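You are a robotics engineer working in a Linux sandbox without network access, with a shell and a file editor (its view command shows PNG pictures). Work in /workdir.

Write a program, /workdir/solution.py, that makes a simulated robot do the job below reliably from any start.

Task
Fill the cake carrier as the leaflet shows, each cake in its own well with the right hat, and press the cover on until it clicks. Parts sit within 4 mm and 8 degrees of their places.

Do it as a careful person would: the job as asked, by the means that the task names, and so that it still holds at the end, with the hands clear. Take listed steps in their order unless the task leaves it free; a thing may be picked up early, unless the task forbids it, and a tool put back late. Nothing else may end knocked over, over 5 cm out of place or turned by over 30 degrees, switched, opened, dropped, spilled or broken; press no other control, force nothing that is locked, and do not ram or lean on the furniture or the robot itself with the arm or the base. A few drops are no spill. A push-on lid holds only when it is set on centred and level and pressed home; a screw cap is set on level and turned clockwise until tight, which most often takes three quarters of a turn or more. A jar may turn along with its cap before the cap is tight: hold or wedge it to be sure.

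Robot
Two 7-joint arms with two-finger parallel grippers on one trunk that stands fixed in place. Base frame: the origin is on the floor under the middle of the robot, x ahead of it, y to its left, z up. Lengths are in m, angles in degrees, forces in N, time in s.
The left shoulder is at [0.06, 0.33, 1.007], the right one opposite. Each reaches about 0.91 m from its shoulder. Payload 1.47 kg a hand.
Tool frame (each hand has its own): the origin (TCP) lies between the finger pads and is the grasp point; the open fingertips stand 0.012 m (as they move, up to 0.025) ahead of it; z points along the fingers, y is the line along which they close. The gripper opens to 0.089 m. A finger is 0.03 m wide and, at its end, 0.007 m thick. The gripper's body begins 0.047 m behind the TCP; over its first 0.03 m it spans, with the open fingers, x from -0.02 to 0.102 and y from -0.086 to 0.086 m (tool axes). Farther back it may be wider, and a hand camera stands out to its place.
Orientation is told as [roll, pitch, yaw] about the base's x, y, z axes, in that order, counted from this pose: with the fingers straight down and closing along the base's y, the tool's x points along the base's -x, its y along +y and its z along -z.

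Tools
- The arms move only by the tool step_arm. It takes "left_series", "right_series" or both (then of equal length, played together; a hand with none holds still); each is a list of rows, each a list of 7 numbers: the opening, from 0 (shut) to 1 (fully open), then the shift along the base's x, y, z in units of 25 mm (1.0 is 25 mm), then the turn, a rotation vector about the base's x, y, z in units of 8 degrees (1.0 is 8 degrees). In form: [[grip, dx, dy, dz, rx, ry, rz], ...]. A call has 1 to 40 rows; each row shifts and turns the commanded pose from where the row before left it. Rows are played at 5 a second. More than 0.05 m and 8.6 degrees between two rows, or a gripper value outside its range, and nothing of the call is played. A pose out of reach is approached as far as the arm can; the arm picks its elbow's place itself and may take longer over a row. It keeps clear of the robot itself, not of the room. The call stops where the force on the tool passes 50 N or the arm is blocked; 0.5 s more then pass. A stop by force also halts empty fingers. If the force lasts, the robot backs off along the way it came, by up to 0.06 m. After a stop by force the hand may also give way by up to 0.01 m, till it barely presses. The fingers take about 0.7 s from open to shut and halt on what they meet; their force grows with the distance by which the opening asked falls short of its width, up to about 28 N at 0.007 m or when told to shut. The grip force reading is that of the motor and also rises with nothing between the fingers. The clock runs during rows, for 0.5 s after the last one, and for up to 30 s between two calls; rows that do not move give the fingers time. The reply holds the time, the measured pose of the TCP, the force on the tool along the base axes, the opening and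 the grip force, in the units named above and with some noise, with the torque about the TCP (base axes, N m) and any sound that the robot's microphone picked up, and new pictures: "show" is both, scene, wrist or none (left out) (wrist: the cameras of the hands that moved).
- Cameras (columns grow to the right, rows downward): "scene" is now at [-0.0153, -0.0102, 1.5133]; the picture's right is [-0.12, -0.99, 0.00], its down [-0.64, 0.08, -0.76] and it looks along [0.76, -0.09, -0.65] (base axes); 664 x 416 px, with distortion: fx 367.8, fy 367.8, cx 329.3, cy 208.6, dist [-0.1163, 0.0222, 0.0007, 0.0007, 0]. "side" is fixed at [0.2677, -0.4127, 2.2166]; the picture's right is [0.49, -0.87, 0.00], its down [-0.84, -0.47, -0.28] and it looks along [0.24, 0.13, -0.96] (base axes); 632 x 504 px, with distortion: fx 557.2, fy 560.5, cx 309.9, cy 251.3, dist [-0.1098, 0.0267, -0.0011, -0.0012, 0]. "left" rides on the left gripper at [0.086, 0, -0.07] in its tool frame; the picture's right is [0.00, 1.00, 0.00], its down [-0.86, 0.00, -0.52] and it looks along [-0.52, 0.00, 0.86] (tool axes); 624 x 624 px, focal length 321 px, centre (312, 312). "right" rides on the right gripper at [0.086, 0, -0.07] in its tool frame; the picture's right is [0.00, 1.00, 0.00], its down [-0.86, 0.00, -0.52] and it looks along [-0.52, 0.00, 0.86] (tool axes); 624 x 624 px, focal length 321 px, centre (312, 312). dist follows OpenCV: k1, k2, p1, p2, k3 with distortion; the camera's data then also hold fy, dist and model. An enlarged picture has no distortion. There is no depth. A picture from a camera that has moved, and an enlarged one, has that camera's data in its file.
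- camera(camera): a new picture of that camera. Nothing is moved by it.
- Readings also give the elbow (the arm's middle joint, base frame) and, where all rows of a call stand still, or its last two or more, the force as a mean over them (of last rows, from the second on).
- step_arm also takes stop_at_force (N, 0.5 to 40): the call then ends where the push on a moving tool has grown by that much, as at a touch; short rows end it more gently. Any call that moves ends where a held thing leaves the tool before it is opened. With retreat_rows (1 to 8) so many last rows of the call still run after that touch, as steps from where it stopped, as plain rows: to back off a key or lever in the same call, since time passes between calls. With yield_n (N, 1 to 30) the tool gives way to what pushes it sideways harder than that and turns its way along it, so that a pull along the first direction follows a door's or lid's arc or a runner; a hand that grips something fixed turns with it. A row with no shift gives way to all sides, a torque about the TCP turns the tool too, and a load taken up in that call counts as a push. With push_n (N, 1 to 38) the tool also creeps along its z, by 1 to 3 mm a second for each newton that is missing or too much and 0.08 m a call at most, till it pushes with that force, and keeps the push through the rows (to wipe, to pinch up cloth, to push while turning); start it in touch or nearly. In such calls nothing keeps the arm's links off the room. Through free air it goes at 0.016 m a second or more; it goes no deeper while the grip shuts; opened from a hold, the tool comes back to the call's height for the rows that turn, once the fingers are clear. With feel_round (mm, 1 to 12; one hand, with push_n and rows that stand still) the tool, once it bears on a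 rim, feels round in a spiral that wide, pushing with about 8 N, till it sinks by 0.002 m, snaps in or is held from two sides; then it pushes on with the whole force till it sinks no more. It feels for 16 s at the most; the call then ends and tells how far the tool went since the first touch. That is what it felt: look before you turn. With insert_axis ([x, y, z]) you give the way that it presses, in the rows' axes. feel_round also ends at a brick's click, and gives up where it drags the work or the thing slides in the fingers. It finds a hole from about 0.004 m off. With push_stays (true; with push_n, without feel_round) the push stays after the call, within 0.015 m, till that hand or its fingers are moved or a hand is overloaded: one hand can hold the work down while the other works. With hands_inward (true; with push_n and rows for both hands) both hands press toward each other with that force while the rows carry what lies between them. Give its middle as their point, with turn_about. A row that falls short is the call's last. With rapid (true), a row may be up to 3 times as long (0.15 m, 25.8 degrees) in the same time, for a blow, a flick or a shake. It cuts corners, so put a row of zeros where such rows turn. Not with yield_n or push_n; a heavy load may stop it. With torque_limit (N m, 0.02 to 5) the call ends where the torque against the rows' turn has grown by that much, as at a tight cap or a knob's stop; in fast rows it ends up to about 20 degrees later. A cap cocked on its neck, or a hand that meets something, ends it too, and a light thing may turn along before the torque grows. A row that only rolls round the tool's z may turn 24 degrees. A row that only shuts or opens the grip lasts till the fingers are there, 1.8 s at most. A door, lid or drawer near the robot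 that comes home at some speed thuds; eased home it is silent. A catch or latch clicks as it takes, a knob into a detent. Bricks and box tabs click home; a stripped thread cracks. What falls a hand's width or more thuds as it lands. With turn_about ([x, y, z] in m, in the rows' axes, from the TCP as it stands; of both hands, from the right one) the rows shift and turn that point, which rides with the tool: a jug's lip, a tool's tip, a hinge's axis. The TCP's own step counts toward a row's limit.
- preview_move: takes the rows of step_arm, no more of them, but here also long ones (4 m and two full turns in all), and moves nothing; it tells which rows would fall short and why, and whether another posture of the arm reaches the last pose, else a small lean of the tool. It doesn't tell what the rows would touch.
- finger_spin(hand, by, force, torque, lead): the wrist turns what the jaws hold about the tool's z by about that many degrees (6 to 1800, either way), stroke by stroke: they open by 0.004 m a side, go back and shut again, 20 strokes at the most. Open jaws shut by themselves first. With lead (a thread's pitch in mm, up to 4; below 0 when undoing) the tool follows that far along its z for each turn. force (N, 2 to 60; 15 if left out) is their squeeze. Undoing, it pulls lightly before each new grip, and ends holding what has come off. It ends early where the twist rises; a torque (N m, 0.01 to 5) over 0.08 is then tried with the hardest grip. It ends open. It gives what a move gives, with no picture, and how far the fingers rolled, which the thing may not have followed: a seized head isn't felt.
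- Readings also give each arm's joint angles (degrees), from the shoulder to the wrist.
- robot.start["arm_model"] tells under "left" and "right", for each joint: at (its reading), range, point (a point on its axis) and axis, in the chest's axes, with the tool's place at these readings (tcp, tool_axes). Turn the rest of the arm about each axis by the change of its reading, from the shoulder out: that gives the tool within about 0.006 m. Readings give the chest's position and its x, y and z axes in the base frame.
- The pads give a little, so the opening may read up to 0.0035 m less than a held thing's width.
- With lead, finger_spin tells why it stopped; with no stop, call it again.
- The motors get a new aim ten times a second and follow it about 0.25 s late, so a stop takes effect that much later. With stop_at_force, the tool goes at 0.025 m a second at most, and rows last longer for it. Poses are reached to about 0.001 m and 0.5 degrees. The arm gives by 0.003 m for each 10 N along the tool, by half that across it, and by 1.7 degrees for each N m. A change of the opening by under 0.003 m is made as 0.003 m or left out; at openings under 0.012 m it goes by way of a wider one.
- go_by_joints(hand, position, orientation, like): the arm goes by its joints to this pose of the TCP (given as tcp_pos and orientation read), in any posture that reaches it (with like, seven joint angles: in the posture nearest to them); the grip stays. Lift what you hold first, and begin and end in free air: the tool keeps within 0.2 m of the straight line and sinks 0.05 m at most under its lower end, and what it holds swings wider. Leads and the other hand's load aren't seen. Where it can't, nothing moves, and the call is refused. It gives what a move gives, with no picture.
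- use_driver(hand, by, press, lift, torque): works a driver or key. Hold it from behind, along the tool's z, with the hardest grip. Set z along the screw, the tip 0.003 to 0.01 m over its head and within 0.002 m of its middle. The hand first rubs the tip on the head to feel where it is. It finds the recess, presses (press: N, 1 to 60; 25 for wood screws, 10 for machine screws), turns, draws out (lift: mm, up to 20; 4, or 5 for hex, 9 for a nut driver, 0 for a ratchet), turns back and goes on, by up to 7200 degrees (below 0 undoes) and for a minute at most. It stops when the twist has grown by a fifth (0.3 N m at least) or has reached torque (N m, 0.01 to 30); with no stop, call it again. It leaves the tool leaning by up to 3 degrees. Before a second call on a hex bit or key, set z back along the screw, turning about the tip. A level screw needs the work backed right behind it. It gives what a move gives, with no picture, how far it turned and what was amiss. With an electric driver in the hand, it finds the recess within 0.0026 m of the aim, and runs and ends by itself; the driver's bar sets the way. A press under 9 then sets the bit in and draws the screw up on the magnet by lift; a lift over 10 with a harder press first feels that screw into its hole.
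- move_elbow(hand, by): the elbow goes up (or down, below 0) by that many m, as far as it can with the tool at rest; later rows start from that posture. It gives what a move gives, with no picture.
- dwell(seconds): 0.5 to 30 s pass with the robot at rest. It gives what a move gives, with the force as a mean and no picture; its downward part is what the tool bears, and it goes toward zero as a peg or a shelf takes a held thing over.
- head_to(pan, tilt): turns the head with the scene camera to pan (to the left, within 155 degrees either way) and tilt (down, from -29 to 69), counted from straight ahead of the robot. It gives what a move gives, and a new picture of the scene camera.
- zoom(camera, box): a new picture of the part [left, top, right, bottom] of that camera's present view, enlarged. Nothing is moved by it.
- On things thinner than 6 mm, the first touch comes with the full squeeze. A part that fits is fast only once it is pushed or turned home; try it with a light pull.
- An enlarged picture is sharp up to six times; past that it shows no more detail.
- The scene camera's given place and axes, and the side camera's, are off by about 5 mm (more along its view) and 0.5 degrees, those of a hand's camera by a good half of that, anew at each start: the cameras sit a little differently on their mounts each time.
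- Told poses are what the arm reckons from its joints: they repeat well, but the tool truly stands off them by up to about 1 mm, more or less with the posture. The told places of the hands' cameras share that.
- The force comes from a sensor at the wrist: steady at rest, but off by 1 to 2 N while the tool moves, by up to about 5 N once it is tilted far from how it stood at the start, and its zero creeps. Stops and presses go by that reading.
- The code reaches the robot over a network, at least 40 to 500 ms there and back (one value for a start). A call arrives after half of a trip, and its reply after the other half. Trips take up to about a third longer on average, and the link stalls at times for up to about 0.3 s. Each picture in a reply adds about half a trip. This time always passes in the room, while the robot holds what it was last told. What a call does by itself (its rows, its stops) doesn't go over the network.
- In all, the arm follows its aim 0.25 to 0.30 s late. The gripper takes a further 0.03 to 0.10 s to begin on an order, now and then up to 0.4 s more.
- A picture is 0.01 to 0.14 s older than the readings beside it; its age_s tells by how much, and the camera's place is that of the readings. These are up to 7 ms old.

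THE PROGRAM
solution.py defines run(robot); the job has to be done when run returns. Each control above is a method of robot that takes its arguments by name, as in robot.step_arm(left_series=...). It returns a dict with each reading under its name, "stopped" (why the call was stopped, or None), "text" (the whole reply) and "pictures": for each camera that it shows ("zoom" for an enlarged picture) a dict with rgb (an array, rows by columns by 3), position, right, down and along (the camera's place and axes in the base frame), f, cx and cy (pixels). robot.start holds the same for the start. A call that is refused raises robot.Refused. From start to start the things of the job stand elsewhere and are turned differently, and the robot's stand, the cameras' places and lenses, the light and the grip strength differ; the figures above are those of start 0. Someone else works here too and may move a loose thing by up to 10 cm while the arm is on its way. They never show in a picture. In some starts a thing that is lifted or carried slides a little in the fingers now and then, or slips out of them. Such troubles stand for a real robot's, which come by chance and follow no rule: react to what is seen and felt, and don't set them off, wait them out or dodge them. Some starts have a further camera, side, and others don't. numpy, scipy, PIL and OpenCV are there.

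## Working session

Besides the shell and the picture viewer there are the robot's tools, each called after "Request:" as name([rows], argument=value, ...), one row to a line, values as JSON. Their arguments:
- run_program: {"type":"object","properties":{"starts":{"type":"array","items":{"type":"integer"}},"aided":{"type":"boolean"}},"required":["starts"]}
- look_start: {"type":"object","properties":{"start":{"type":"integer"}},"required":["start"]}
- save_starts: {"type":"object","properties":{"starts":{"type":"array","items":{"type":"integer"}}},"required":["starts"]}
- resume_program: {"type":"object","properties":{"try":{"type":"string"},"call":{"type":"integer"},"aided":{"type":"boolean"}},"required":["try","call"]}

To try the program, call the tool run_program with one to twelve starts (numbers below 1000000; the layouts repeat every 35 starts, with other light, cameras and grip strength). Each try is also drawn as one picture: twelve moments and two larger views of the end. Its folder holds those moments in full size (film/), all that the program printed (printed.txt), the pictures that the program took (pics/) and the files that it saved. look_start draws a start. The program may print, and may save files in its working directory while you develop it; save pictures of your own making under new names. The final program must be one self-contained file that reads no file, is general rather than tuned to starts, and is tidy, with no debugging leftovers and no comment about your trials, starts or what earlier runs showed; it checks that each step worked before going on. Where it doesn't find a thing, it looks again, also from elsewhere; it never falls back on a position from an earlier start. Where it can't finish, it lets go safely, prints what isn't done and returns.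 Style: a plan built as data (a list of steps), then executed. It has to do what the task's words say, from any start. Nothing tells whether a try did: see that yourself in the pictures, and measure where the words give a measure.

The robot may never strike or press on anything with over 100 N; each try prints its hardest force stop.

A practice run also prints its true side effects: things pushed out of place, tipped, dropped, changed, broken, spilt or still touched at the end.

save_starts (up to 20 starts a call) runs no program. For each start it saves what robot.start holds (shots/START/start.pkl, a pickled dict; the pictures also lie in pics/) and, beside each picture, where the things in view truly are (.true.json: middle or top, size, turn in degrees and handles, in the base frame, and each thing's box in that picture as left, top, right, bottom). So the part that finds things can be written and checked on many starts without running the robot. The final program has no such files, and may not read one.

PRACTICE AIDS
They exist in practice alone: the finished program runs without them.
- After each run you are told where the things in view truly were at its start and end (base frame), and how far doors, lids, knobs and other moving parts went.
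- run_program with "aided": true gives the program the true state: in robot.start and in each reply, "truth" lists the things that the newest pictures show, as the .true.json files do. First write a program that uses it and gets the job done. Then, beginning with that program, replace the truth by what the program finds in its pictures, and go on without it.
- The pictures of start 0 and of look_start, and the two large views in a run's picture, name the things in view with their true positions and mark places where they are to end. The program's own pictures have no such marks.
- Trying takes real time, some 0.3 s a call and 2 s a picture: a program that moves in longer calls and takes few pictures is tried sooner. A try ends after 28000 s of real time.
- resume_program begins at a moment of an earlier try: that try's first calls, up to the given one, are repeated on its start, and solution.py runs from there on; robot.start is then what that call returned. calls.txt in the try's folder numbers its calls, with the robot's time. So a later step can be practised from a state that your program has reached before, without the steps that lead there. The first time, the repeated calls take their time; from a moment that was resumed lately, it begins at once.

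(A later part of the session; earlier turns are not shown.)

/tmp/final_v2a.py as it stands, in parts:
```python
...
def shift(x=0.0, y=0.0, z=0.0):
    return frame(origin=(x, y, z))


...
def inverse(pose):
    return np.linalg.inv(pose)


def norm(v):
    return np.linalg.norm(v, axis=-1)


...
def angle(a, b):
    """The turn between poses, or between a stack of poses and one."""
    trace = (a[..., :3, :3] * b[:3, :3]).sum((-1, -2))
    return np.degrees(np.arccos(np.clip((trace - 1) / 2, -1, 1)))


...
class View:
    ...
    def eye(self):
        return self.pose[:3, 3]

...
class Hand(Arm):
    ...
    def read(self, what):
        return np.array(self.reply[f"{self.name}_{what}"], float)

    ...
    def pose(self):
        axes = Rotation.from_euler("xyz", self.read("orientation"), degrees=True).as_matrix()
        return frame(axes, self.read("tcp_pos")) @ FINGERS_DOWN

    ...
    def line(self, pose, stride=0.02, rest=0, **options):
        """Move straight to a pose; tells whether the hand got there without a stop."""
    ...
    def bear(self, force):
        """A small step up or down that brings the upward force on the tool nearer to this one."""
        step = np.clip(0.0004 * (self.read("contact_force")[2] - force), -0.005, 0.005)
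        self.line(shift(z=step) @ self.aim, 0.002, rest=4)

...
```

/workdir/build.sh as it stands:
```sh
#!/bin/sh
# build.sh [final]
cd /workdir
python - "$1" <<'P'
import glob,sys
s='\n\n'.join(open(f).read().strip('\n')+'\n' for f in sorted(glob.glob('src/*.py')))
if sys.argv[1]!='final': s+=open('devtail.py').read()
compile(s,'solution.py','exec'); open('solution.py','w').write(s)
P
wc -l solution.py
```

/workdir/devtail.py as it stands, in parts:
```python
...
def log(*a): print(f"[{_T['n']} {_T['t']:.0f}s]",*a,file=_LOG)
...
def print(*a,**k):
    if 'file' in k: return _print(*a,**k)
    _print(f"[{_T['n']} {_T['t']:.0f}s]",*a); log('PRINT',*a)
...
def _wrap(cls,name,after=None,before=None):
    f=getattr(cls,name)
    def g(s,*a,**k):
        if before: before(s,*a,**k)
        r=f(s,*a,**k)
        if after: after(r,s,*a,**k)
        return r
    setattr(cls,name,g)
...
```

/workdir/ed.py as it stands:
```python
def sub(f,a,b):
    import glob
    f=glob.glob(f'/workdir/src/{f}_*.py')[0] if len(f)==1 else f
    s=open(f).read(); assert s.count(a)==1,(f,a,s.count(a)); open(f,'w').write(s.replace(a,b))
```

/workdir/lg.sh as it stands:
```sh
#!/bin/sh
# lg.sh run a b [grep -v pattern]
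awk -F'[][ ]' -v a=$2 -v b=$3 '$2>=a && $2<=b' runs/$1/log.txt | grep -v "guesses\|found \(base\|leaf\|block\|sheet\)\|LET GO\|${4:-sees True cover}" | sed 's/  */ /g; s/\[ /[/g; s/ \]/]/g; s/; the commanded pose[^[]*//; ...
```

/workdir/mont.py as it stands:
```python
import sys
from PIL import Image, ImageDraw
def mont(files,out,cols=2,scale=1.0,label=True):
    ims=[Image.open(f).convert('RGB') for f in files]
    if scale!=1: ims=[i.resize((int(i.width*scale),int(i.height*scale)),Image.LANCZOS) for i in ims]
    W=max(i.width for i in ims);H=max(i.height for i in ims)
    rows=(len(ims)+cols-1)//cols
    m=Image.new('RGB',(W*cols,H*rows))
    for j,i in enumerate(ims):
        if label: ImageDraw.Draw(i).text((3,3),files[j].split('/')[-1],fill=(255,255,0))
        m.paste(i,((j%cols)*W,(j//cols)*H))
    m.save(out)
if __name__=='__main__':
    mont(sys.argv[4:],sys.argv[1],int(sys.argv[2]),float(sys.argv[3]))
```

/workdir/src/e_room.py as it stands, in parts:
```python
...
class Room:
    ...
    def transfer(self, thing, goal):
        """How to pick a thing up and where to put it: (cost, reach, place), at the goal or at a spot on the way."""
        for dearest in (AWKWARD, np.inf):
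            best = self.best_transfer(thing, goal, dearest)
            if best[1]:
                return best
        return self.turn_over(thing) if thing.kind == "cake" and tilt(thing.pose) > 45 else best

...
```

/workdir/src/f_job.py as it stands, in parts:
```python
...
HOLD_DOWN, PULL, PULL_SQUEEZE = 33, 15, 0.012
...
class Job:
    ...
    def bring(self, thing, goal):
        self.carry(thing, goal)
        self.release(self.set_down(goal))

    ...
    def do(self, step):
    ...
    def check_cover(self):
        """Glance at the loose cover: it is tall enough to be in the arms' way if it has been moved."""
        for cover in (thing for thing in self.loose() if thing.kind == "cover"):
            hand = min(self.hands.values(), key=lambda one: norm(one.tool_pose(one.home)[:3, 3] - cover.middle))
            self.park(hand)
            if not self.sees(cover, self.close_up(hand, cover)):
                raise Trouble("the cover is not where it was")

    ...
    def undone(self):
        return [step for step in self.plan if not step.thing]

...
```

Request:
run_program(starts=[1417,1420,1413], aided=true)

```text
start 1417: the program ran to its end; ended at 1042 s after 584 calls; force stops 0; side effects: none; picture: runs/063_start1417/film.png
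truly, at the start (base frame, m): teal carrier base middle [0.717, -0.179, 0.751], turned 92.0 degrees; white six well insert middle [0.796, 0.117, 0.761], turned -91.0 degrees; lemon bite cake middle [0.648, 0.153, 0.767], turned -93.0 degrees; blue hat pick middle [0.49, -0.36, 0.751], turned 112.0 degrees; red velvet bite cake middle [0.554, 0.267, 0.767], turned -95.0 degrees; green hat pick middle [0.555, -0.298, 0.751], turned 152.0 degrees; chocolate bite cake middle [0.635, 0.259, 0.767], turned -122.0 degrees; pink hat pick middle [0.615, -0.588, 0.78], turned 163.0 degrees; chocolate bite cake middle [0.659, 0.037, 0.767], turned 142.0 degrees; pink hat pick middle [0.521, -0.638, 0.751], turned -125.0 degrees; red velvet bite cake middle [0.55, 0.038, 0.767], turned 23.0 degrees; green hat pick middle [0.561, -0.248, 0.75], turned 38.0 degrees; lemon bite cake middle [0.53, 0.155, 0.766], turned 68.0 degrees; blue hat pick middle [0.599, -0.446, 0.78], turned 1.0 degrees; clear carrier cover middle [0.843, -0.502, 0.811], turned 161.0 degrees; pick block middle [0.6, -0.471, 0.752], turned -87.0 degrees
truly, at the end (base frame, m): teal carrier base middle [0.719, -0.18, 0.751], turned 92.0 degrees; white six well insert middle [0.719, -0.181, 0.765], turned -88.0 degrees; lemon bite cake middle [0.761, -0.256, 0.767], turned 171.0 degrees; blue hat pick middle [0.676, -0.106, 0.806], turned -41.0 degrees; red velvet bite cake middle [0.679, -0.183, 0.767], turned -99.0 degrees; green hat pick middle [0.759, -0.18, 0.806], turned -35.0 degrees; chocolate bite cake middle [0.756, -0.103, 0.767], turned -168.0 degrees; pink hat pick middle [0.681, -0.258, 0.806], turned 57.0 degrees; chocolate bite cake middle [0.681, -0.258, 0.767], turned 63.0 degrees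; pink hat pick middle [0.756, -0.104, 0.806], turned -138.0 degrees; red velvet bite cake middle [0.759, -0.18, 0.767], turned 7.0 degrees; green hat pick middle [0.68, -0.183, 0.806], turned 35.0 degrees; lemon bite cake middle [0.676, -0.106, 0.767], turned 75.0 degrees; blue hat pick middle [0.761, -0.256, 0.806], turned 32.0 degrees; clear carrier cover middle [0.719, -0.18, 0.815], turned -88.0 degrees; pick block middle [0.6, -0.47, 0.752], turned -87.0 degrees
[435 764s] the pink hat is not where it was
[486 866s] the pink hat is not where it was
[582 1042s] The carrier is filled and its cover has clicked home.
calls 582 sim 1042s real 1073s cpu 74s mem 323

start 1420: the program ran to its end; ended at 1264 s after 595 calls; force stops 0; side effects: none; picture: runs/063_start1420/film.png
truly, at the start (base frame, m): teal carrier base middle [0.679, 0.032, 0.751], turned 175.0 degrees; white six well insert middle [0.748, 0.305, 0.761], turned -90.0 degrees; lemon bite cake middle [0.592, 0.295, 0.767], turned -86.0 degrees; blue hat pick middle [0.714, -0.157, 0.751], turned -118.0 degrees; red velvet bite cake middle [0.473, 0.407, 0.767], turned 76.0 degrees; green hat pick middle [0.692, -0.447, 0.75], turned 25.0 degrees; chocolate bite cake middle [0.598, 0.426, 0.767], turned 12.0 degrees; pink hat pick middle [0.664, -0.15, 0.75], turned -88.0 degrees; chocolate bite cake middle [0.581, 0.226, 0.767], turned 4.0 degrees; pink hat pick middle [0.574, -0.493, 0.751], turned 51.0 degrees; red velvet bite cake middle [0.502, 0.198, 0.767], turned -34.0 degrees; green hat pick middle [0.555, -0.289, 0.78], turned -170.0 degrees; lemon bite cake middle [0.51, 0.29, 0.767], turned -86.0 degrees; blue hat pick middle [0.484, -0.478, 0.751], turned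 -84.0 degrees; clear carrier cover middle [0.726, -0.31, 0.811], turned -12.0 degrees; pick block middle [0.543, -0.311, 0.752], turned -89.0 degrees
truly, at the end (base frame, m): teal carrier base middle [0.681, 0.033, 0.751], turned 175.0 degrees; white six well insert middle [0.682, 0.034, 0.765], turned 175.0 degrees; lemon bite cake middle [0.761, 0.066, 0.767], turned -129.0 degrees; blue hat pick middle [0.604, -0.001, 0.806], turned -128.0 degrees; red velvet bite cake middle [0.685, 0.073, 0.767], turned -19.0 degrees; green hat pick middle [0.68, -0.007, 0.806], turned 46.0 degrees; chocolate bite cake middle [0.61, 0.08, 0.767], turned 4.0 degrees; pink hat pick middle [0.609, 0.079, 0.806], turned -99.0 degrees; chocolate bite cake middle [0.754, -0.014, 0.767], turned 12.0 degrees; pink hat pick middle [0.754, -0.014, 0.806], turned -70.0 degrees; red velvet bite cake middle [0.679, -0.007, 0.767], turned -92.0 degrees; green hat pick middle [0.685, 0.073, 0.806], turned -138.0 degrees; lemon bite cake middle [0.603, 0.0, 0.767], turned -117.0 degrees; blue hat pick middle [0.762, 0.066, 0.806], turned -127.0 degrees; clear carrier cover middle [0.681, 0.033, 0.815], turned -5.0 degrees; small baking sheet middle [0.551, 0.292, 0.742], turned -86.0 degrees
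[593 1263s] The carrier is filled and its cover has clicked home.
calls 593 sim 1263s real 1298s cpu 52s mem 311

start 1413: the program ran to its end; ended at 1153 s after 647 calls; force stops 0; side effects: none; picture: runs/063_start1413/film.png
truly, at the start (base frame, m): teal carrier base middle [0.61, -0.169, 0.751], turned -99.0 degrees; white six well insert middle [0.699, 0.091, 0.761], turned -93.0 degrees; lemon bite cake middle [0.57, 0.116, 0.767], turned -75.0 degrees; blue hat pick middle [0.402, -0.426, 0.76], turned -100.0 degrees; red velvet bite cake middle [0.458, 0.264, 0.767], turned 154.0 degrees; green hat pick middle [0.406, -0.203, 0.75], turned 11.0 degrees; chocolate bite cake middle [0.56, 0.219, 0.767], turned -95.0 degrees; pink hat pick middle [0.659, -0.638, 0.751], turned -100.0 degrees; chocolate bite cake middle [0.543, 0.044, 0.767], turned -95.0 degrees; pink hat pick middle [0.502, -0.387, 0.751], turned -7.0 degrees; red velvet bite cake middle [0.424, 0.002, 0.766], turned 105.0 degrees; green hat pick middle [0.536, -0.655, 0.751], turned 15.0 degrees; lemon bite cake middle [0.47, 0.139, 0.767], turned -95.0 degrees; blue hat pick middle [0.408, -0.355, 0.759], turned -108.0 degrees; clear carrier cover middle [0.612, -0.477, 0.811], turned -96.0 degrees; small baking sheet middle [0.511, 0.135, 0.742], turned -95.0 degrees
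truly, at the end (base frame, m): teal carrier base middle [0.616, -0.168, 0.751], turned -99.0 degrees; white six well insert middle [0.616, -0.169, 0.765], turned -99.0 degrees; lemon bite cake middle [0.59, -0.089, 0.767], turned 118.0 degrees; blue hat pick middle [0.59, -0.089, 0.806], turned -40.0 degrees; red velvet bite cake middle [0.578, -0.164, 0.767], turned 149.0 degrees; green hat pick middle [0.657, -0.177, 0.806], turned -98.0 degrees; chocolate bite cake middle [0.669, -0.102, 0.767], turned -139.0 degrees; pink hat pick middle [0.669, -0.101, 0.806], turned -53.0 degrees; chocolate bite cake middle [0.566, -0.239, 0.767], turned -175.0 degrees; pink hat pick middle [0.566, -0.24, 0.806], turned -24.0 degrees; red velvet bite cake middle [0.657, -0.177, 0.767], turned 55.0 degrees; green hat pick middle [0.578, -0.164, 0.806], turned -55.0 degrees; lemon bite cake middle [0.644, -0.252, 0.767], turned -120.0 degrees; blue hat pick middle [0.645, -0.252, 0.806], turned -102.0 degrees; clear carrier cover middle [0.616, -0.168, 0.815], turned 81.0 degrees; pick block middle [0.441, -0.456, 0.752], turned -95.0 degrees
[86 158s] the lemon cake slipped out of the fingers
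[285 510s] the left arm stopped (left hand): the held thing left the tool; the commanded pose is now the measured one
[643 1153s] The carrier is filled and its cover has clicked home.
calls 643 sim 1153s real 1175s cpu 139s mem 336
```

```bash
cd /workdir && cp /tmp/final_v3.py solution.py; W=170 ./lg.sh 063_start1417 205 560 | grep "DO \|transfer\|CLEAR\|HOLD\|PRINT\|sees False\|closer\|found block\|NOT H" | uniq | head -70; ls runs/063_start1417/v | grep MISS; ls runs/063_start1417/st
```

```text
[213] DO pink hat
[213] transfer pink hat [0.511 -0.633 0.753] 3.3 right lean 105 w0.024 cost 0.1 tool-tilt 2 via [0.734 0.02 0.754]
[213] transfer pink hat [0.614 -0.589 0.768] inf NONE 
[213] transfer pink hat [0.511 -0.633 0.753] 3.3 right lean 105 w0.024 cost 0.1 tool-tilt 2 via [0.734 0.02 0.754]
[231] transfer pink hat [0.734 0.025 0.753] 1.0 left lean 66 w0.024 cost 0.6 tool-tilt 37 
[258] DO green hat
[258] transfer green hat [0.558 -0.289 0.753] 1.1 right lean 66 w0.024 cost 0.8 tool-tilt 36 
[258] transfer green hat [0.562 -0.239 0.753] 2.9 right lean 92 w0.024 cost 0.2 tool-tilt 10 via [0.564 -0.172 0.754]
[258] transfer green hat [0.558 -0.289 0.753] 1.1 right lean 66 w0.024 cost 0.8 tool-tilt 36 
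[286] DO blue hat
[286] transfer blue hat [0.499 -0.356 0.753] 2.4 right lean 66 w0.024 cost 2.1 tool-tilt 37 
[286] transfer blue hat [0.598 -0.447 0.77] 0.8 right lean 66 w0.024 cost 0.4 tool-tilt 66 
[311] DO blue hat
[311] transfer blue hat [0.499 -0.356 0.753] 2.5 right lean 66 w0.024 cost 2.1 tool-tilt 37 
[340] DO green hat
[340] transfer green hat [0.562 -0.239 0.753] 2.8 right lean 92 w0.024 cost 0.1 tool-tilt 10 via [0.564 -0.172 0.754]
[357] transfer green hat [0.564 -0.167 0.753] 1.1 right lean 66 w0.024 cost 0.6 tool-tilt 37 
[383] DO pink hat
[383] transfer pink hat [0.614 -0.589 0.768] inf NONE 
[383] CLEARING block (array([0.5638, -0.1717, 0.74]), np.float64(-90.00000000000001))
[383] transfer block [0.6 -0.472 0.752] 0.2 right lean 0 w0.05 cost 0.1 tool-tilt 0 
[401] transfer pink hat [0.554 -0.053 0.768] 2.9 left lean 60 w0.024 cost 1.1 tool-tilt 60 
[414] HOLD DOWN right lean 15 w0 cost 0.8 tool-tilt 15 [0.57 -0.1481 0.7913] [-13.5 -3.5 31.5] [-2.3 -0.8 -18.]
[429] NOT HOLDING 0.0116 0.0
[435] sees False pink hat q0.14 at [0.557 -0.054 0.78] tilt 0 err [-13.1 6.8 -3.1] ttilt 6
[435] PRINT the pink hat is not where it was
[455] closer pink hat [0.567 -0.062 0.775] 1 ['pink hat q0.88 at [0.57 -0.061 0.785] tilt 6 err [-0.4 0.2 -1.1] ttilt 6']
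[455] transfer pink hat [0.568 -0.061 0.774] 2.3 right lean 66 w0.024 cost 0.3 tool-tilt 61 via [0.53 -0.05 0.754]
[455] DO pink hat
[455] transfer pink hat [0.568 -0.061 0.774] 2.9 left lean 66 w0.024 cost 1.0 tool-tilt 62 
[468] HOLD DOWN right lean 15 w0 cost 0.8 tool-tilt 15 [0.5834 -0.1556 0.7913] [-5.5 -3.6 31.5] [-6.5 -0.6 -21.6]
[470] transfer pink hat [0.578 -0.062 0.779] 4.3 left lean 66 w0.024 cost 2.0 tool-tilt 62 
[484] HOLD DOWN right lean 15 w0 cost 0.7 tool-tilt 15 [0.5848 -0.1591 0.7913] [-13.2 -4.1 30.4] [-0.5 -0.2 -18.]
[486] sees False pink hat q0.00 at [0.575 -0.061 0.79] tilt 15 err [2.1 44.2 15.6] ttilt 104
[486] PRINT the pink hat is not where it was
[510] closer pink hat [0.563 -0.103 0.758] 2 ['pink hat q0.90 at [0.574 -0.106 0.775] tilt 103 err [-0.2 -1. 0.1] ttilt 104']
[510] transfer pink hat [0.572 -0.096 0.778] 2.2 right lean 92 w0.024 cost 0.3 tool-tilt 11 via [0.568 -0.092 0.754]
[510] DO pink hat
[510] transfer pink hat [0.572 -0.096 0.778] 2.2 right lean 66 w0.024 cost 1.8 tool-tilt 37 
[537] transfer block [0.577 -0.179 0.752] 0.6 right lean 0 w0.05 cost 0.5 tool-tilt 0 
[559] DO cover
[559] transfer cover [0.843 -0.504 0.796] 1.5 right lean 30 w0.016 cost 0.7 tool-tilt 30 
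0435_MISS_pink_hat.jpg
0435_MISS_pink_hat.pkl
0486_MISS_pink_hat.jpg
0486_MISS_pink_hat.pkl
0032_insert.pkl
0057_cake.pkl
0086_cake.pkl
0112_cake.pkl
0138_cake.pkl
0161_cake.pkl
0184_cake.pkl
0213_hat.pkl
0258_hat.pkl
0286_hat.pkl
0311_hat.pkl
0340_hat.pkl
0383_hat.pkl
0455_hat.pkl
0510_hat.pkl
0559_cover.pkl
```

```bash
cd /workdir && W=200 ./lg.sh 063_start1417 401 490 | grep -v "sees True \(lemon\|red\|choc\|green\|blue\|insert\)" | cut -c1-170; grep -h "HOLD DOWN" runs/0[3-6]*/log.txt | sed 's/  */ /g' | cut -c1-150 | tail -22; python mont.py /tmp/h.png 4 0.5 runs/063_start1417/v/04[1-8]*pink_hat.jpg
```

```text
[401] transfer pink hat [0.554 -0.053 0.768] 2.9 left lean 60 w0.024 cost 1.1 tool-tilt 60 
[410] ! step_arm stopped in row 16 (right hand): force[] [[0.5, 0.4, 0.6], [-0.3, 0.4, 0.1]]
[410] lower short 10.0 xy [-0.1 -0.1] ang 0.1 F [-0.3 0.4 0.1] w 0.0
[414] HOLD DOWN right lean 15 w0 cost 0.8 tool-tilt 15 [0.57 -0.1481 0.7913] [-13.5 -3.5 31.5] [-2.3 -0.8 -18.]
[416] sees True pink hat q0.90 at [0.557 -0.054 0.78] tilt 0 err [-1.1 -1.2 -0.1] ttilt 0
[419] lower short 0.2 xy [0.1 0.3] ang 0.1 F [0. 0.3 0.5] w 0.0381
[420] MOVED pick block [0.566, -0.171, 0.752] [0.573, -0.17, 0.752]
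[427] MOVED pick block [0.573, -0.172, 0.752] [0.576, -0.178, 0.752]
[427] ! step_arm stopped in row 5 (left hand): the held thing left the tool[] [[0.4, 0.7, 1.2], [-0.1, 0.2, -0.4]]
[429] NOT HOLDING 0.0116 0.0
[435] sees False pink hat q0.14 at [0.557 -0.054 0.78] tilt 0 err [-13.1 6.8 -3.1] ttilt 6
[435] PRINT the pink hat is not where it was
[440] SURVEY
[449] found cover q0.76 at [0.842 -0.504 0.811] tilt 0 err [-0.6 -1.6 -0.2] ttilt 0 dyaw -0.4
[449] REVIEW
[452] sees True base q0.97 at [0.718 -0.18 0.751] tilt 0 err [-0.3 -0.1 0.] ttilt 0 dyaw -0.2
[452] sees True pink hat q0.92 at [0.755 -0.105 0.807] tilt 1 err [0.2 -0.8 1.5] ttilt 0
[455] sees True block q0.75 at [0.577 -0.179 0.752] tilt 0 err [-0.1 0. 0.] ttilt 0
[455] closer pink hat [0.567 -0.062 0.775] 1 ['pink hat q0.88 at [0.57 -0.061 0.785] tilt 6 err [-0.4 0.2 -1.1] ttilt 6']
[455] found pink hat q0.88 at [0.57 -0.061 0.785] tilt 6 err [-0.4 0.2 -1.1] ttilt 6
[455] transfer pink hat [0.568 -0.061 0.774] 2.3 right lean 66 w0.024 cost 0.3 tool-tilt 61 via [0.53 -0.05 0.754]
[455] DO pink hat
[455] transfer pink hat [0.568 -0.061 0.774] 2.9 left lean 66 w0.024 cost 1.0 tool-tilt 62 
[463] ! step_arm stopped in row 17 (right hand): force[] [[0.7, 0.5, 0.2], [-0.2, 0.4, -0.1]]
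[463] lower short 9.8 xy [0.5 0.1] ang 0.1 F [-0.2 0.4 -0.1] w 0.0
[467] MOVED pick block [0.577, -0.178, 0.752] [0.583, -0.178, 0.752]
[468] HOLD DOWN right lean 15 w0 cost 0.8 tool-tilt 15 [0.5834 -0.1556 0.7913] [-5.5 -3.6 31.5] [-6.5 -0.6 -21.6]
[470] sees True pink hat q0.47 at [0.575 -0.061 0.79] tilt 15 err [-2.9 -0.8 -3.4] ttilt 0
[470] transfer pink hat [0.578 -0.062 0.779] 4.3 left lean 66 w0.024 cost 2.0 tool-tilt 62 
[471] MOVED pick block [0.583, -0.178, 0.752] [0.577, -0.178, 0.752]
[480] ! step_arm stopped in row 17 (right hand): force[] [[0.5, 0.4, 0.6], [-0.2, 0.0, 0.4]]
[480] lower short 9.8 xy [0. 0.6] ang 0.1 F [-0.2 0. 0.4] w 0.0
[484] HOLD DOWN right lean 15 w0 cost 0.7 tool-tilt 15 [0.5848 -0.1591 0.7913] [-13.2 -4.1 30.4] [-0.5 -0.2 -18.]
[486] sees False pink hat q0.00 at [0.575 -0.061 0.79] tilt 15 err [2.1 44.2 15.6] ttilt 104
[486] PRINT the pink hat is not where it was
[420 706s] HOLD DOWN right lean 55 w0 cost 0.8 tool-tilt 55 [ 0.5536 -0.1439 0.7902] [-14.8 -6.4 32.2] [ 0.5 0.1 -17.3]
[495 884s] HOLD DOWN left lean 55 w0 cost 2.1 tool-tilt 55 [ 0.5528 -0.2669 0.7902] [-8.2 10.7 28. ] [ -1.4 2.1 -26.7]
[514 922s] HOLD DOWN left lean 55 w0 cost 1.8 tool-tilt 55 [ 0.5528 -0.2714 0.7902] [-8.1 10.8 28.1] [ -2.2 2.5 -27.3]
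[646 1237s] HOLD DOWN right lean 55 w0 cost 1.2 tool-tilt 55 [ 0.4804 -0.4539 0.7902] [-7.5 2.7 32.6] [ 0.7 0. -14.8]
[712 1369s] HOLD DOWN right lean 55 w0 cost 1.2 tool-tilt 55 [ 0.4836 -0.4647 0.7902] [-8.5 1.4 31.4] [ 0.3 0. -14.4]
[780 1519s] HOLD DOWN right lean 55 w0 cost 1.2 tool-tilt 55 [ 0.486 -0.4728 0.7902] [-8.8 3.4 33.2] [ 0.6 -0.1 -15.7]
[820 1601s] HOLD DOWN right lean 55 w0 cost 1.3 tool-tilt 55 [ 0.4849 -0.4761 0.7902] [-9.4 1.9 33.3] [ 0.4 -0.1 -15.3]
[327 633s] HOLD DOWN right lean 55 w0 cost 1.2 tool-tilt 55 [ 0.4804 -0.454 0.7902] [-7.3 2.3 30.5] [ 0.3 -0.1 -13.7]
[288 534s] HOLD DOWN right lean 55 w0 cost 1.3 tool-tilt 55 [ 0.5332 -0.3664 0.7902] [-12.5 0.1 29.8] [ 0.7 0.3 -14.7]
[472 876s] HOLD DOWN right lean 55 w0 cost 1.4 tool-tilt 55 [ 0.5338 -0.3684 0.7902] [-11.9 0.4 30.1] [ 0.5 0.2 -14.6]
[469 910s] HOLD DOWN right lean 55 w0 cost 1.3 tool-tilt 55 [ 0.5376 -0.3653 0.7902] [-12.6 0.3 29.6] [ 0.7 0. -14.4]
[410 700s] HOLD DOWN right lean 55 w0 cost 0.8 tool-tilt 55 [ 0.5536 -0.1437 0.7902] [-14.8 -4.9 31.1] [ 0.2 0.1 -16.7]
[294 545s] HOLD DOWN right lean 55 w0 cost 1.3 tool-tilt 55 [ 0.5332 -0.3665 0.7902] [-12.5 0.3 29.7] [ 0.3 0.1 -14.6]
[331 640s] HOLD DOWN right lean 55 w0 cost 1.2 tool-tilt 55 [ 0.4804 -0.4539 0.7902] [-7.2 2.3 30.2] [ 0.6 0.1 -13.6]
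[414 728s] HOLD DOWN right lean 15 w0 cost 0.8 tool-tilt 15 [ 0.57 -0.1481 0.7913] [-13.5 -3.5 31.5] [ -2.3 -0.8 -18. ]
[468 831s] HOLD DOWN right lean 15 w0 cost 0.8 tool-tilt 15 [ 0.5834 -0.1556 0.7913] [-5.5 -3.6 31.5] [ -6.5 -0.6 -21.6]
[484 864s] HOLD DOWN right lean 15 w0 cost 0.7 tool-tilt 15 [ 0.5848 -0.1591 0.7913] [-13.2 -4.1 30.4] [ -0.5 -0.2 -18. ]
[291 616s] HOLD DOWN right lean 55 w0 cost 1.4 tool-tilt 55 [ 0.5333 -0.368 0.7902] [-9.8 0.8 29.7] [ 0.6 -0.1 -14.8]
```

View /tmp/h.png

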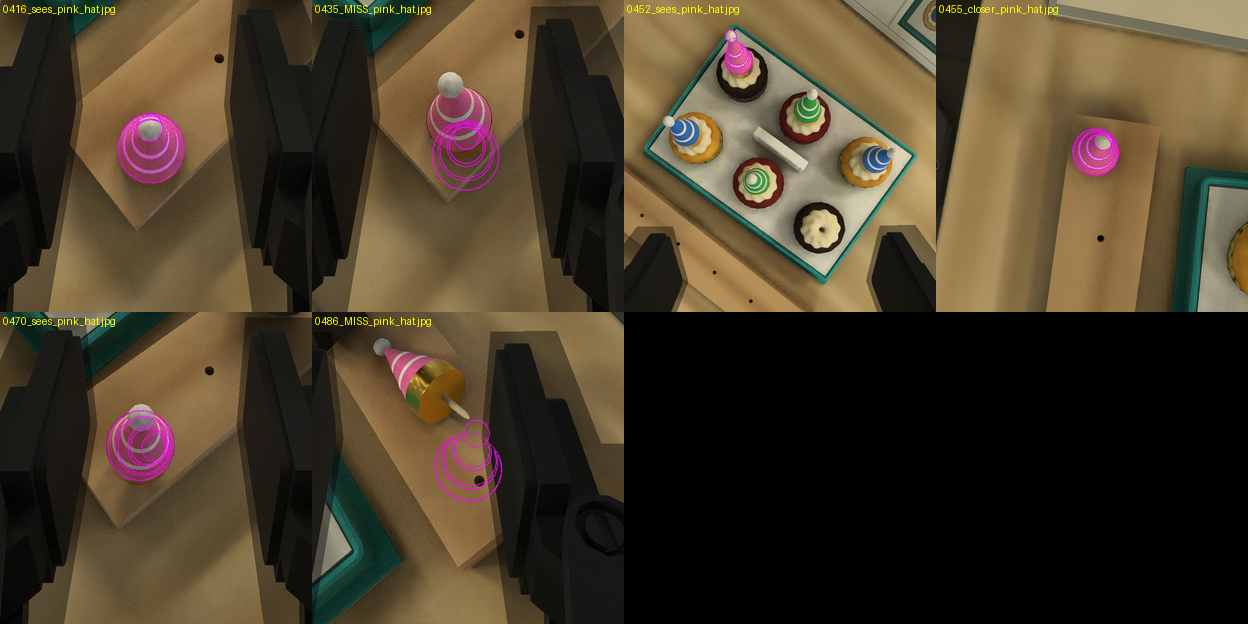

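```bash
cd /workdir && python - <<'P'
from ed import sub
sub('d','''        """A small step up or down that brings the upward force on the tool nearer to this one."""
        step = np.clip(0.0004 * (self.read("contact_force")[2] - force), -0.005, 0.005)
        self.line(shift(z=step) @ self.aim, 0.002, rest=4)

    def bear_down(self, force):
        for _ in range(8):
            if self.read("contact_force")[2] < force - 4:
                self.bear(force)
''','''        """A small step that brings the force on the tool nearer to this one."""
        step = np.clip((self.read("contact_force") - force) * (0.0003, 0.0003, 0.0004), -0.005, 0.005)
        self.line(shift(*step) @ self.aim, 0.002, rest=4)

    def bear_down(self, force):
        """Press straight down, so that what lies below is not pushed aside."""
        for _ in range(10):
            if norm(self.read("contact_force") - force * Z) > 4.5:
                self.bear(force * Z)
''')
sub('f','''hand.pose, hand.read("contact_force")[2]''','''hand.pose, hand.read("contact_force")''')
sub('f','hand.bear(idle - PULL)','hand.bear(idle - PULL * Z)')
sub('f','''    def put_block_back(self):
        for block in (thing for thing in self.room.things if thing.kind == "block" and self.block_home):
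            off = inverse(self.block_home.pose) @ block.pose
            if norm(off[:3, 3]) > 0.02 or angle(off, np.eye(4)) > 10:
                self.bring(block, self.block_home)
''','''    def displaced(self):
        """The block, if the work has left it away from its place, as a list of one or none."""
        home = self.block_home
        return [block for block in self.room.things if block.kind == "block" and home
                and (norm(block.pose[:3, 3] - home.pose[:3, 3]) > 0.02 or angle(block.pose, home.pose) > 10)]

    def put_block_back(self):
        for block in self.displaced():
            if self.room.transfer(block, self.block_home)[1]:
                self.bring(block, self.block_home)
''')
sub('f','''            self.do(step)
            self.check_cover()
''','''            self.do(step)
            self.check_cover()
        self.put_block_back()
''')
sub('f','''    if fewest:
        print("Not in place:", ", ".join(map(str, job.undone())) or "everything")
''','''    if fewest or job.displaced():
        print("Not in place:", ", ".join(map(str, job.undone() + job.displaced())) or "everything")
''')
P
cat >> devtail.py <<'E'
_wrap(Hand,'bear',lambda r,s,f:log('   bear',s.name,s.read('contact_force'),s.pose[:3,3],s.read('width')))
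E
./build.sh
```

```text
2107 solution.py
```

Request:
run_program(starts=[1417,17,1420,6], aided=true)

```text
start 1417: the program ran to its end; ended at 1146 s after 654 calls; force stops 0; side effects: none; picture: runs/064_start1417/film.png
truly, at the start (base frame, m): teal carrier base middle [0.717, -0.179, 0.751], turned 92.0 degrees; white six well insert middle [0.796, 0.117, 0.761], turned -91.0 degrees; lemon bite cake middle [0.648, 0.153, 0.767], turned -93.0 degrees; blue hat pick middle [0.49, -0.36, 0.751], turned 112.0 degrees; red velvet bite cake middle [0.554, 0.267, 0.767], turned -95.0 degrees; green hat pick middle [0.555, -0.298, 0.751], turned 152.0 degrees; chocolate bite cake middle [0.635, 0.259, 0.767], turned -122.0 degrees; pink hat pick middle [0.615, -0.588, 0.78], turned 163.0 degrees; chocolate bite cake middle [0.659, 0.037, 0.767], turned 142.0 degrees; pink hat pick middle [0.521, -0.638, 0.751], turned -125.0 degrees; red velvet bite cake middle [0.55, 0.038, 0.767], turned 23.0 degrees; green hat pick middle [0.561, -0.248, 0.75], turned 38.0 degrees; lemon bite cake middle [0.53, 0.155, 0.766], turned 68.0 degrees; blue hat pick middle [0.599, -0.446, 0.78], turned 1.0 degrees; clear carrier cover middle [0.843, -0.502, 0.811], turned 161.0 degrees; pick block middle [0.6, -0.471, 0.752], turned -87.0 degrees
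truly, at the end (base frame, m): teal carrier base middle [0.72, -0.18, 0.751], turned 92.0 degrees; white six well insert middle [0.719, -0.181, 0.765], turned -88.0 degrees; lemon bite cake middle [0.676, -0.107, 0.767], turned -115.0 degrees; blue hat pick middle [0.676, -0.107, 0.806], turned -54.0 degrees; red velvet bite cake middle [0.678, -0.183, 0.767], turned -99.0 degrees; green hat pick middle [0.76, -0.18, 0.806], turned -39.0 degrees; chocolate bite cake middle [0.756, -0.105, 0.767], turned 160.0 degrees; pink hat pick middle [0.681, -0.26, 0.806], turned 32.0 degrees; chocolate bite cake middle [0.682, -0.259, 0.767], turned 77.0 degrees; pink hat pick middle [0.756, -0.105, 0.806], turned -144.0 degrees; red velvet bite cake middle [0.76, -0.18, 0.767], turned -1.0 degrees; green hat pick middle [0.678, -0.184, 0.806], turned 29.0 degrees; lemon bite cake middle [0.762, -0.257, 0.767], turned -9.0 degrees; blue hat pick middle [0.762, -0.257, 0.806], turned 11.0 degrees; clear carrier cover middle [0.72, -0.18, 0.815], turned -88.0 degrees; pick block middle [0.6, -0.472, 0.752], turned -87.0 degrees
[75 132s] the grip on the lemon cake missed
[494 863s] the pink hat slipped out of the fingers
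[585 1026s] the block slipped out of the fingers
[650 1146s] The carrier is filled and its cover has clicked home.
calls 650 sim 1146s real 1369s cpu 84s mem 340

start 17: the program ran to its end; ended at 1204 s after 694 calls; force stops 0; side effects: none; picture: runs/064_start17/film.png
truly, at the start (base frame, m): teal carrier base middle [0.717, -0.179, 0.751], turned 92.0 degrees; white six well insert middle [0.796, 0.117, 0.761], turned -91.0 degrees; lemon bite cake middle [0.648, 0.153, 0.767], turned -93.0 degrees; blue hat pick middle [0.49, -0.36, 0.751], turned 112.0 degrees; red velvet bite cake middle [0.554, 0.267, 0.767], turned -95.0 degrees; green hat pick middle [0.555, -0.298, 0.751], turned 152.0 degrees; chocolate bite cake middle [0.635, 0.259, 0.767], turned -122.0 degrees; pink hat pick middle [0.615, -0.588, 0.78], turned 163.0 degrees; chocolate bite cake middle [0.659, 0.037, 0.767], turned 142.0 degrees; pink hat pick middle [0.521, -0.638, 0.751], turned -125.0 degrees; red velvet bite cake middle [0.55, 0.038, 0.767], turned 23.0 degrees; green hat pick middle [0.561, -0.248, 0.75], turned 38.0 degrees; lemon bite cake middle [0.53, 0.155, 0.766], turned 68.0 degrees; blue hat pick middle [0.599, -0.446, 0.78], turned 1.0 degrees; clear carrier cover middle [0.843, -0.502, 0.811], turned 161.0 degrees; small baking sheet middle [0.607, 0.155, 0.742], turned -93.0 degrees
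truly, at the end (base frame, m): teal carrier base middle [0.718, -0.18, 0.751], turned 92.0 degrees; white six well insert middle [0.718, -0.179, 0.765], turned -88.0 degrees; lemon bite cake middle [0.761, -0.255, 0.767], turned 157.0 degrees; blue hat pick middle [0.675, -0.105, 0.806], turned -43.0 degrees; red velvet bite cake middle [0.679, -0.181, 0.767], turned -104.0 degrees; green hat pick middle [0.759, -0.177, 0.806], turned -39.0 degrees; chocolate bite cake middle [0.756, -0.103, 0.767], turned -154.0 degrees; pink hat pick middle [0.68, -0.257, 0.806], turned 53.0 degrees; chocolate bite cake middle [0.68, -0.257, 0.767], turned 60.0 degrees; pink hat pick middle [0.756, -0.103, 0.806], turned -134.0 degrees; red velvet bite cake middle [0.758, -0.177, 0.767], turned 5.0 degrees; green hat pick middle [0.679, -0.181, 0.806], turned 39.0 degrees; lemon bite cake middle [0.676, -0.105, 0.767], turned 69.0 degrees; blue hat pick middle [0.761, -0.255, 0.806], turned 29.0 degrees; clear carrier cover middle [0.718, -0.18, 0.815], turned -88.0 degrees; pick block middle [0.6, -0.471, 0.752], turned -87.0 degrees
[578 996s] the grip on the pink hat missed
[693 1204s] The carrier is filled and its cover has clicked home.
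calls 693 sim 1204s real 1509s cpu 72s mem 326

start 1420: the program ran to its end; ended at 1237 s after 580 calls; force stops 0; side effects: none; picture: runs/064_start1420/film.png
truly, at the start (base frame, m): teal carrier base middle [0.679, 0.032, 0.751], turned 175.0 degrees; white six well insert middle [0.748, 0.305, 0.761], turned -90.0 degrees; lemon bite cake middle [0.592, 0.295, 0.767], turned -86.0 degrees; blue hat pick middle [0.714, -0.157, 0.751], turned -118.0 degrees; red velvet bite cake middle [0.473, 0.407, 0.767], turned 76.0 degrees; green hat pick middle [0.692, -0.447, 0.75], turned 25.0 degrees; chocolate bite cake middle [0.598, 0.426, 0.767], turned 12.0 degrees; pink hat pick middle [0.664, -0.15, 0.75], turned -88.0 degrees; chocolate bite cake middle [0.581, 0.226, 0.767], turned 4.0 degrees; pink hat pick middle [0.574, -0.493, 0.751], turned 51.0 degrees; red velvet bite cake middle [0.502, 0.198, 0.767], turned -34.0 degrees; green hat pick middle [0.555, -0.289, 0.78], turned -170.0 degrees; lemon bite cake middle [0.51, 0.29, 0.767], turned -86.0 degrees; blue hat pick middle [0.484, -0.478, 0.751], turned -84.0 degrees; clear carrier cover middle [0.726, -0.31, 0.811], turned -12.0 degrees; pick block middle [0.543, -0.311, 0.752], turned -89.0 degrees
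truly, at the end (base frame, m): teal carrier base middle [0.681, 0.033, 0.751], turned 175.0 degrees; white six well insert middle [0.681, 0.033, 0.765], turned 175.0 degrees; lemon bite cake middle [0.76, 0.066, 0.767], turned -134.0 degrees; blue hat pick middle [0.601, -0.001, 0.806], turned -132.0 degrees; red velvet bite cake middle [0.677, -0.008, 0.767], turned -6.0 degrees; green hat pick middle [0.677, -0.008, 0.806], turned -8.0 degrees; chocolate bite cake middle [0.61, 0.079, 0.767], turned 2.0 degrees; pink hat pick middle [0.61, 0.079, 0.806], turned -105.0 degrees; chocolate bite cake middle [0.753, -0.015, 0.767], turned 14.0 degrees; pink hat pick middle [0.753, -0.014, 0.806], turned -60.0 degrees; red velvet bite cake middle [0.685, 0.073, 0.767], turned -118.0 degrees; green hat pick middle [0.685, 0.073, 0.806], turned -137.0 degrees; lemon bite cake middle [0.601, -0.001, 0.767], turned -115.0 degrees; blue hat pick middle [0.76, 0.066, 0.806], turned -134.0 degrees; clear carrier cover middle [0.681, 0.033, 0.815], turned -5.0 degrees; small baking sheet middle [0.551, 0.292, 0.742], turned -86.0 degrees
[578 1237s] The carrier is filled and its cover has clicked home.
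calls 578 sim 1237s real 1457s cpu 54s mem 312

start 6: the program ran to its end; ended at 1245 s after 638 calls; force stops 0; side effects: none; picture: runs/064_start6/film.png
truly, at the start (base frame, m): teal carrier base middle [0.625, -0.177, 0.751], turned -95.0 degrees; white six well insert middle [0.737, 0.141, 0.761], turned -93.0 degrees; lemon bite cake middle [0.604, 0.128, 0.767], turned -95.0 degrees; blue hat pick middle [0.509, -0.379, 0.78], turned -171.0 degrees; red velvet bite cake middle [0.504, 0.212, 0.767], turned -120.0 degrees; green hat pick middle [0.445, -0.615, 0.757], turned 158.0 degrees; chocolate bite cake middle [0.611, 0.215, 0.767], turned -95.0 degrees; pink hat pick middle [0.639, -0.701, 0.75], turned 155.0 degrees; chocolate bite cake middle [0.596, 0.04, 0.767], turned -95.0 degrees; pink hat pick middle [0.717, -0.277, 0.758], turned 107.0 degrees; red velvet bite cake middle [0.487, -0.035, 0.763], turned 102.0 degrees; green hat pick middle [0.418, -0.421, 0.751], turned -44.0 degrees; lemon bite cake middle [0.522, 0.135, 0.767], turned -95.0 degrees; blue hat pick middle [0.786, -0.38, 0.751], turned 60.0 degrees; clear carrier cover middle [0.647, -0.471, 0.811], turned -97.0 degrees; pick block middle [0.491, -0.451, 0.752], turned -101.0 degrees
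truly, at the end (base frame, m): teal carrier base middle [0.626, -0.177, 0.751], turned -95.0 degrees; white six well insert middle [0.626, -0.177, 0.765], turned -95.0 degrees; lemon bite cake middle [0.661, -0.256, 0.767], turned 179.0 degrees; blue hat pick middle [0.661, -0.256, 0.806], turned -122.0 degrees; red velvet bite cake middle [0.587, -0.174, 0.767], turned -118.0 degrees; green hat pick middle [0.667, -0.18, 0.806], turned 56.0 degrees; chocolate bite cake middle [0.673, -0.105, 0.767], turned -132.0 degrees; pink hat pick middle [0.673, -0.105, 0.806], turned -81.0 degrees; chocolate bite cake middle [0.581, -0.25, 0.767], turned -167.0 degrees; pink hat pick middle [0.582, -0.25, 0.806], turned -90.0 degrees; red velvet bite cake middle [0.667, -0.181, 0.767], turned 57.0 degrees; green hat pick middle [0.587, -0.174, 0.806], turned 1.0 degrees; lemon bite cake middle [0.593, -0.098, 0.767], turned -50.0 degrees; blue hat pick middle [0.594, -0.098, 0.806], turned -51.0 degrees; clear carrier cover middle [0.626, -0.177, 0.815], turned 85.0 degrees; pick block middle [0.49, -0.451, 0.752], turned -103.0 degrees
[638 1244s] The carrier is filled and its cover has clicked home.
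calls 638 sim 1244s real 1532s cpu 62s mem 342
```

```bash
cd /workdir && ./build.sh final && awk 'length>120' solution.py | head; wc solution.py; md5sum solution.py /tmp/final_v3.py; cp solution.py /tmp/final_v4.py; python -c "import ast;ast.parse(open('solution.py').read())"; diff /tmp/final_v3.py solution.py
```

```text
1998 solution.py
 1998 11905 98070 solution.py
de9dbdfcfe5bdbe14520c6df9659352d  solution.py
cd533476259dfd8f51c84c6d2bbd4261  /tmp/final_v3.py
920,922c920,922
<         """A small step up or down that brings the upward force on the tool nearer to this one."""
<         step = np.clip(0.0004 * (self.read("contact_force")[2] - force), -0.005, 0.005)
<         self.line(shift(z=step) @ self.aim, 0.002, rest=4)
---
>         """A small step that brings the force on the tool nearer to this one."""
>         step = np.clip((self.read("contact_force") - force) * (0.0003, 0.0003, 0.0004), -0.005, 0.005)
>         self.line(shift(*step) @ self.aim, 0.002, rest=4)
925,927c925,928
<         for _ in range(8):
<             if self.read("contact_force")[2] < force - 4:
<                 self.bear(force)
---
>         """Press straight down, so that what lies below is not pushed aside."""
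>         for _ in range(10):
>             if norm(self.read("contact_force") - force * Z) > 4.5:
>                 self.bear(force * Z)
1724c1725
<             start, idle = hand.pose, hand.read("contact_force")[2]
---
>             start, idle = hand.pose, hand.read("contact_force")
1728c1729
<                 hand.bear(idle - PULL)
---
>                 hand.bear(idle - PULL * Z)
1911a1913,1918
>     def displaced(self):
>         """The block, if the work has left it away from its place, as a list of one or none."""
>         home = self.block_home
>         return [block for block in self.room.things if block.kind == "block" and home
>                 and (norm(block.pose[:3, 3] - home.pose[:3, 3]) > 0.02 or angle(block.pose, home.pose) > 10)]
> 
1913,1915c1920,1921
<         for block in (thing for thing in self.room.things if thing.kind == "block" and self.block_home):
<             off = inverse(self.block_home.pose) @ block.pose
<             if norm(off[:3, 3]) > 0.02 or angle(off, np.eye(4)) > 10:
---
>         for block in self.displaced():
>             if self.room.transfer(block, self.block_home)[1]:
1944a1951
>         self.put_block_back()
1988,1989c1995,1996
<     if fewest:
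<         print("Not in place:", ", ".join(map(str, job.undone())) or "everything")
---
>     if fewest or job.displaced():
>         print("Not in place:", ", ".join(map(str, job.undone() + job.displaced())) or "everything")
```

```bash
cd /workdir && cat /tmp/ev.py; cat build.sh; grep -n "open(\|imwrite\|pickle\|truth\|np.save\|np.load" solution.py
```

```text
import glob,os,sys
from PIL import Image,ImageDraw
run=sys.argv[1]; starts=sys.argv[2:]
rows=[]
for s in starts:
    fs=sorted(glob.glob(f'/workdir/runs/{run}_start{s}/pics/*.png'),key=lambda f:int(os.path.basename(f).split('_')[0]))
    names=[os.path.basename(f) for f in fs]
    for k,n in enumerate(names):
        if k>8 and n.endswith('right.png') and names[k-1].endswith('zoom.png') and k+1<len(names) and names[k+1].endswith('left.png'):
            print(s,names[k-2:k+4]); rows.append((s,fs[k-2:k]+[fs[k],fs[k+1],fs[k+3]]))
w=330
for part in range(0,len(rows),5):
    r=rows[part:part+5]
    o=Image.new('RGB',(w*5,w*len(r)))
    for i,(s,fs) in enumerate(r):
        for j,f in enumerate(fs):
            im=Image.open(f).convert('RGB').resize((w,w)); ImageDraw.Draw(im).text((4,4),f'{s} {os.path.basename(f)}',fill=(255,0,0)); o.paste(im,(j*w,i*w))
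    o.save(f'/tmp/ev{part//5}.png')
#!/bin/sh
# build.sh [final]
cd /workdir
python - "$1" <<'P'
import glob,sys
s='\n\n'.join(open(f).read().strip('\n')+'\n' for f in sorted(glob.glob('src/*.py')))
if sys.argv[1]!='final': s+=open('devtail.py').read()
compile(s,'solution.py','exec'); open('solution.py','w').write(s)
P
wc -l solution.py
```

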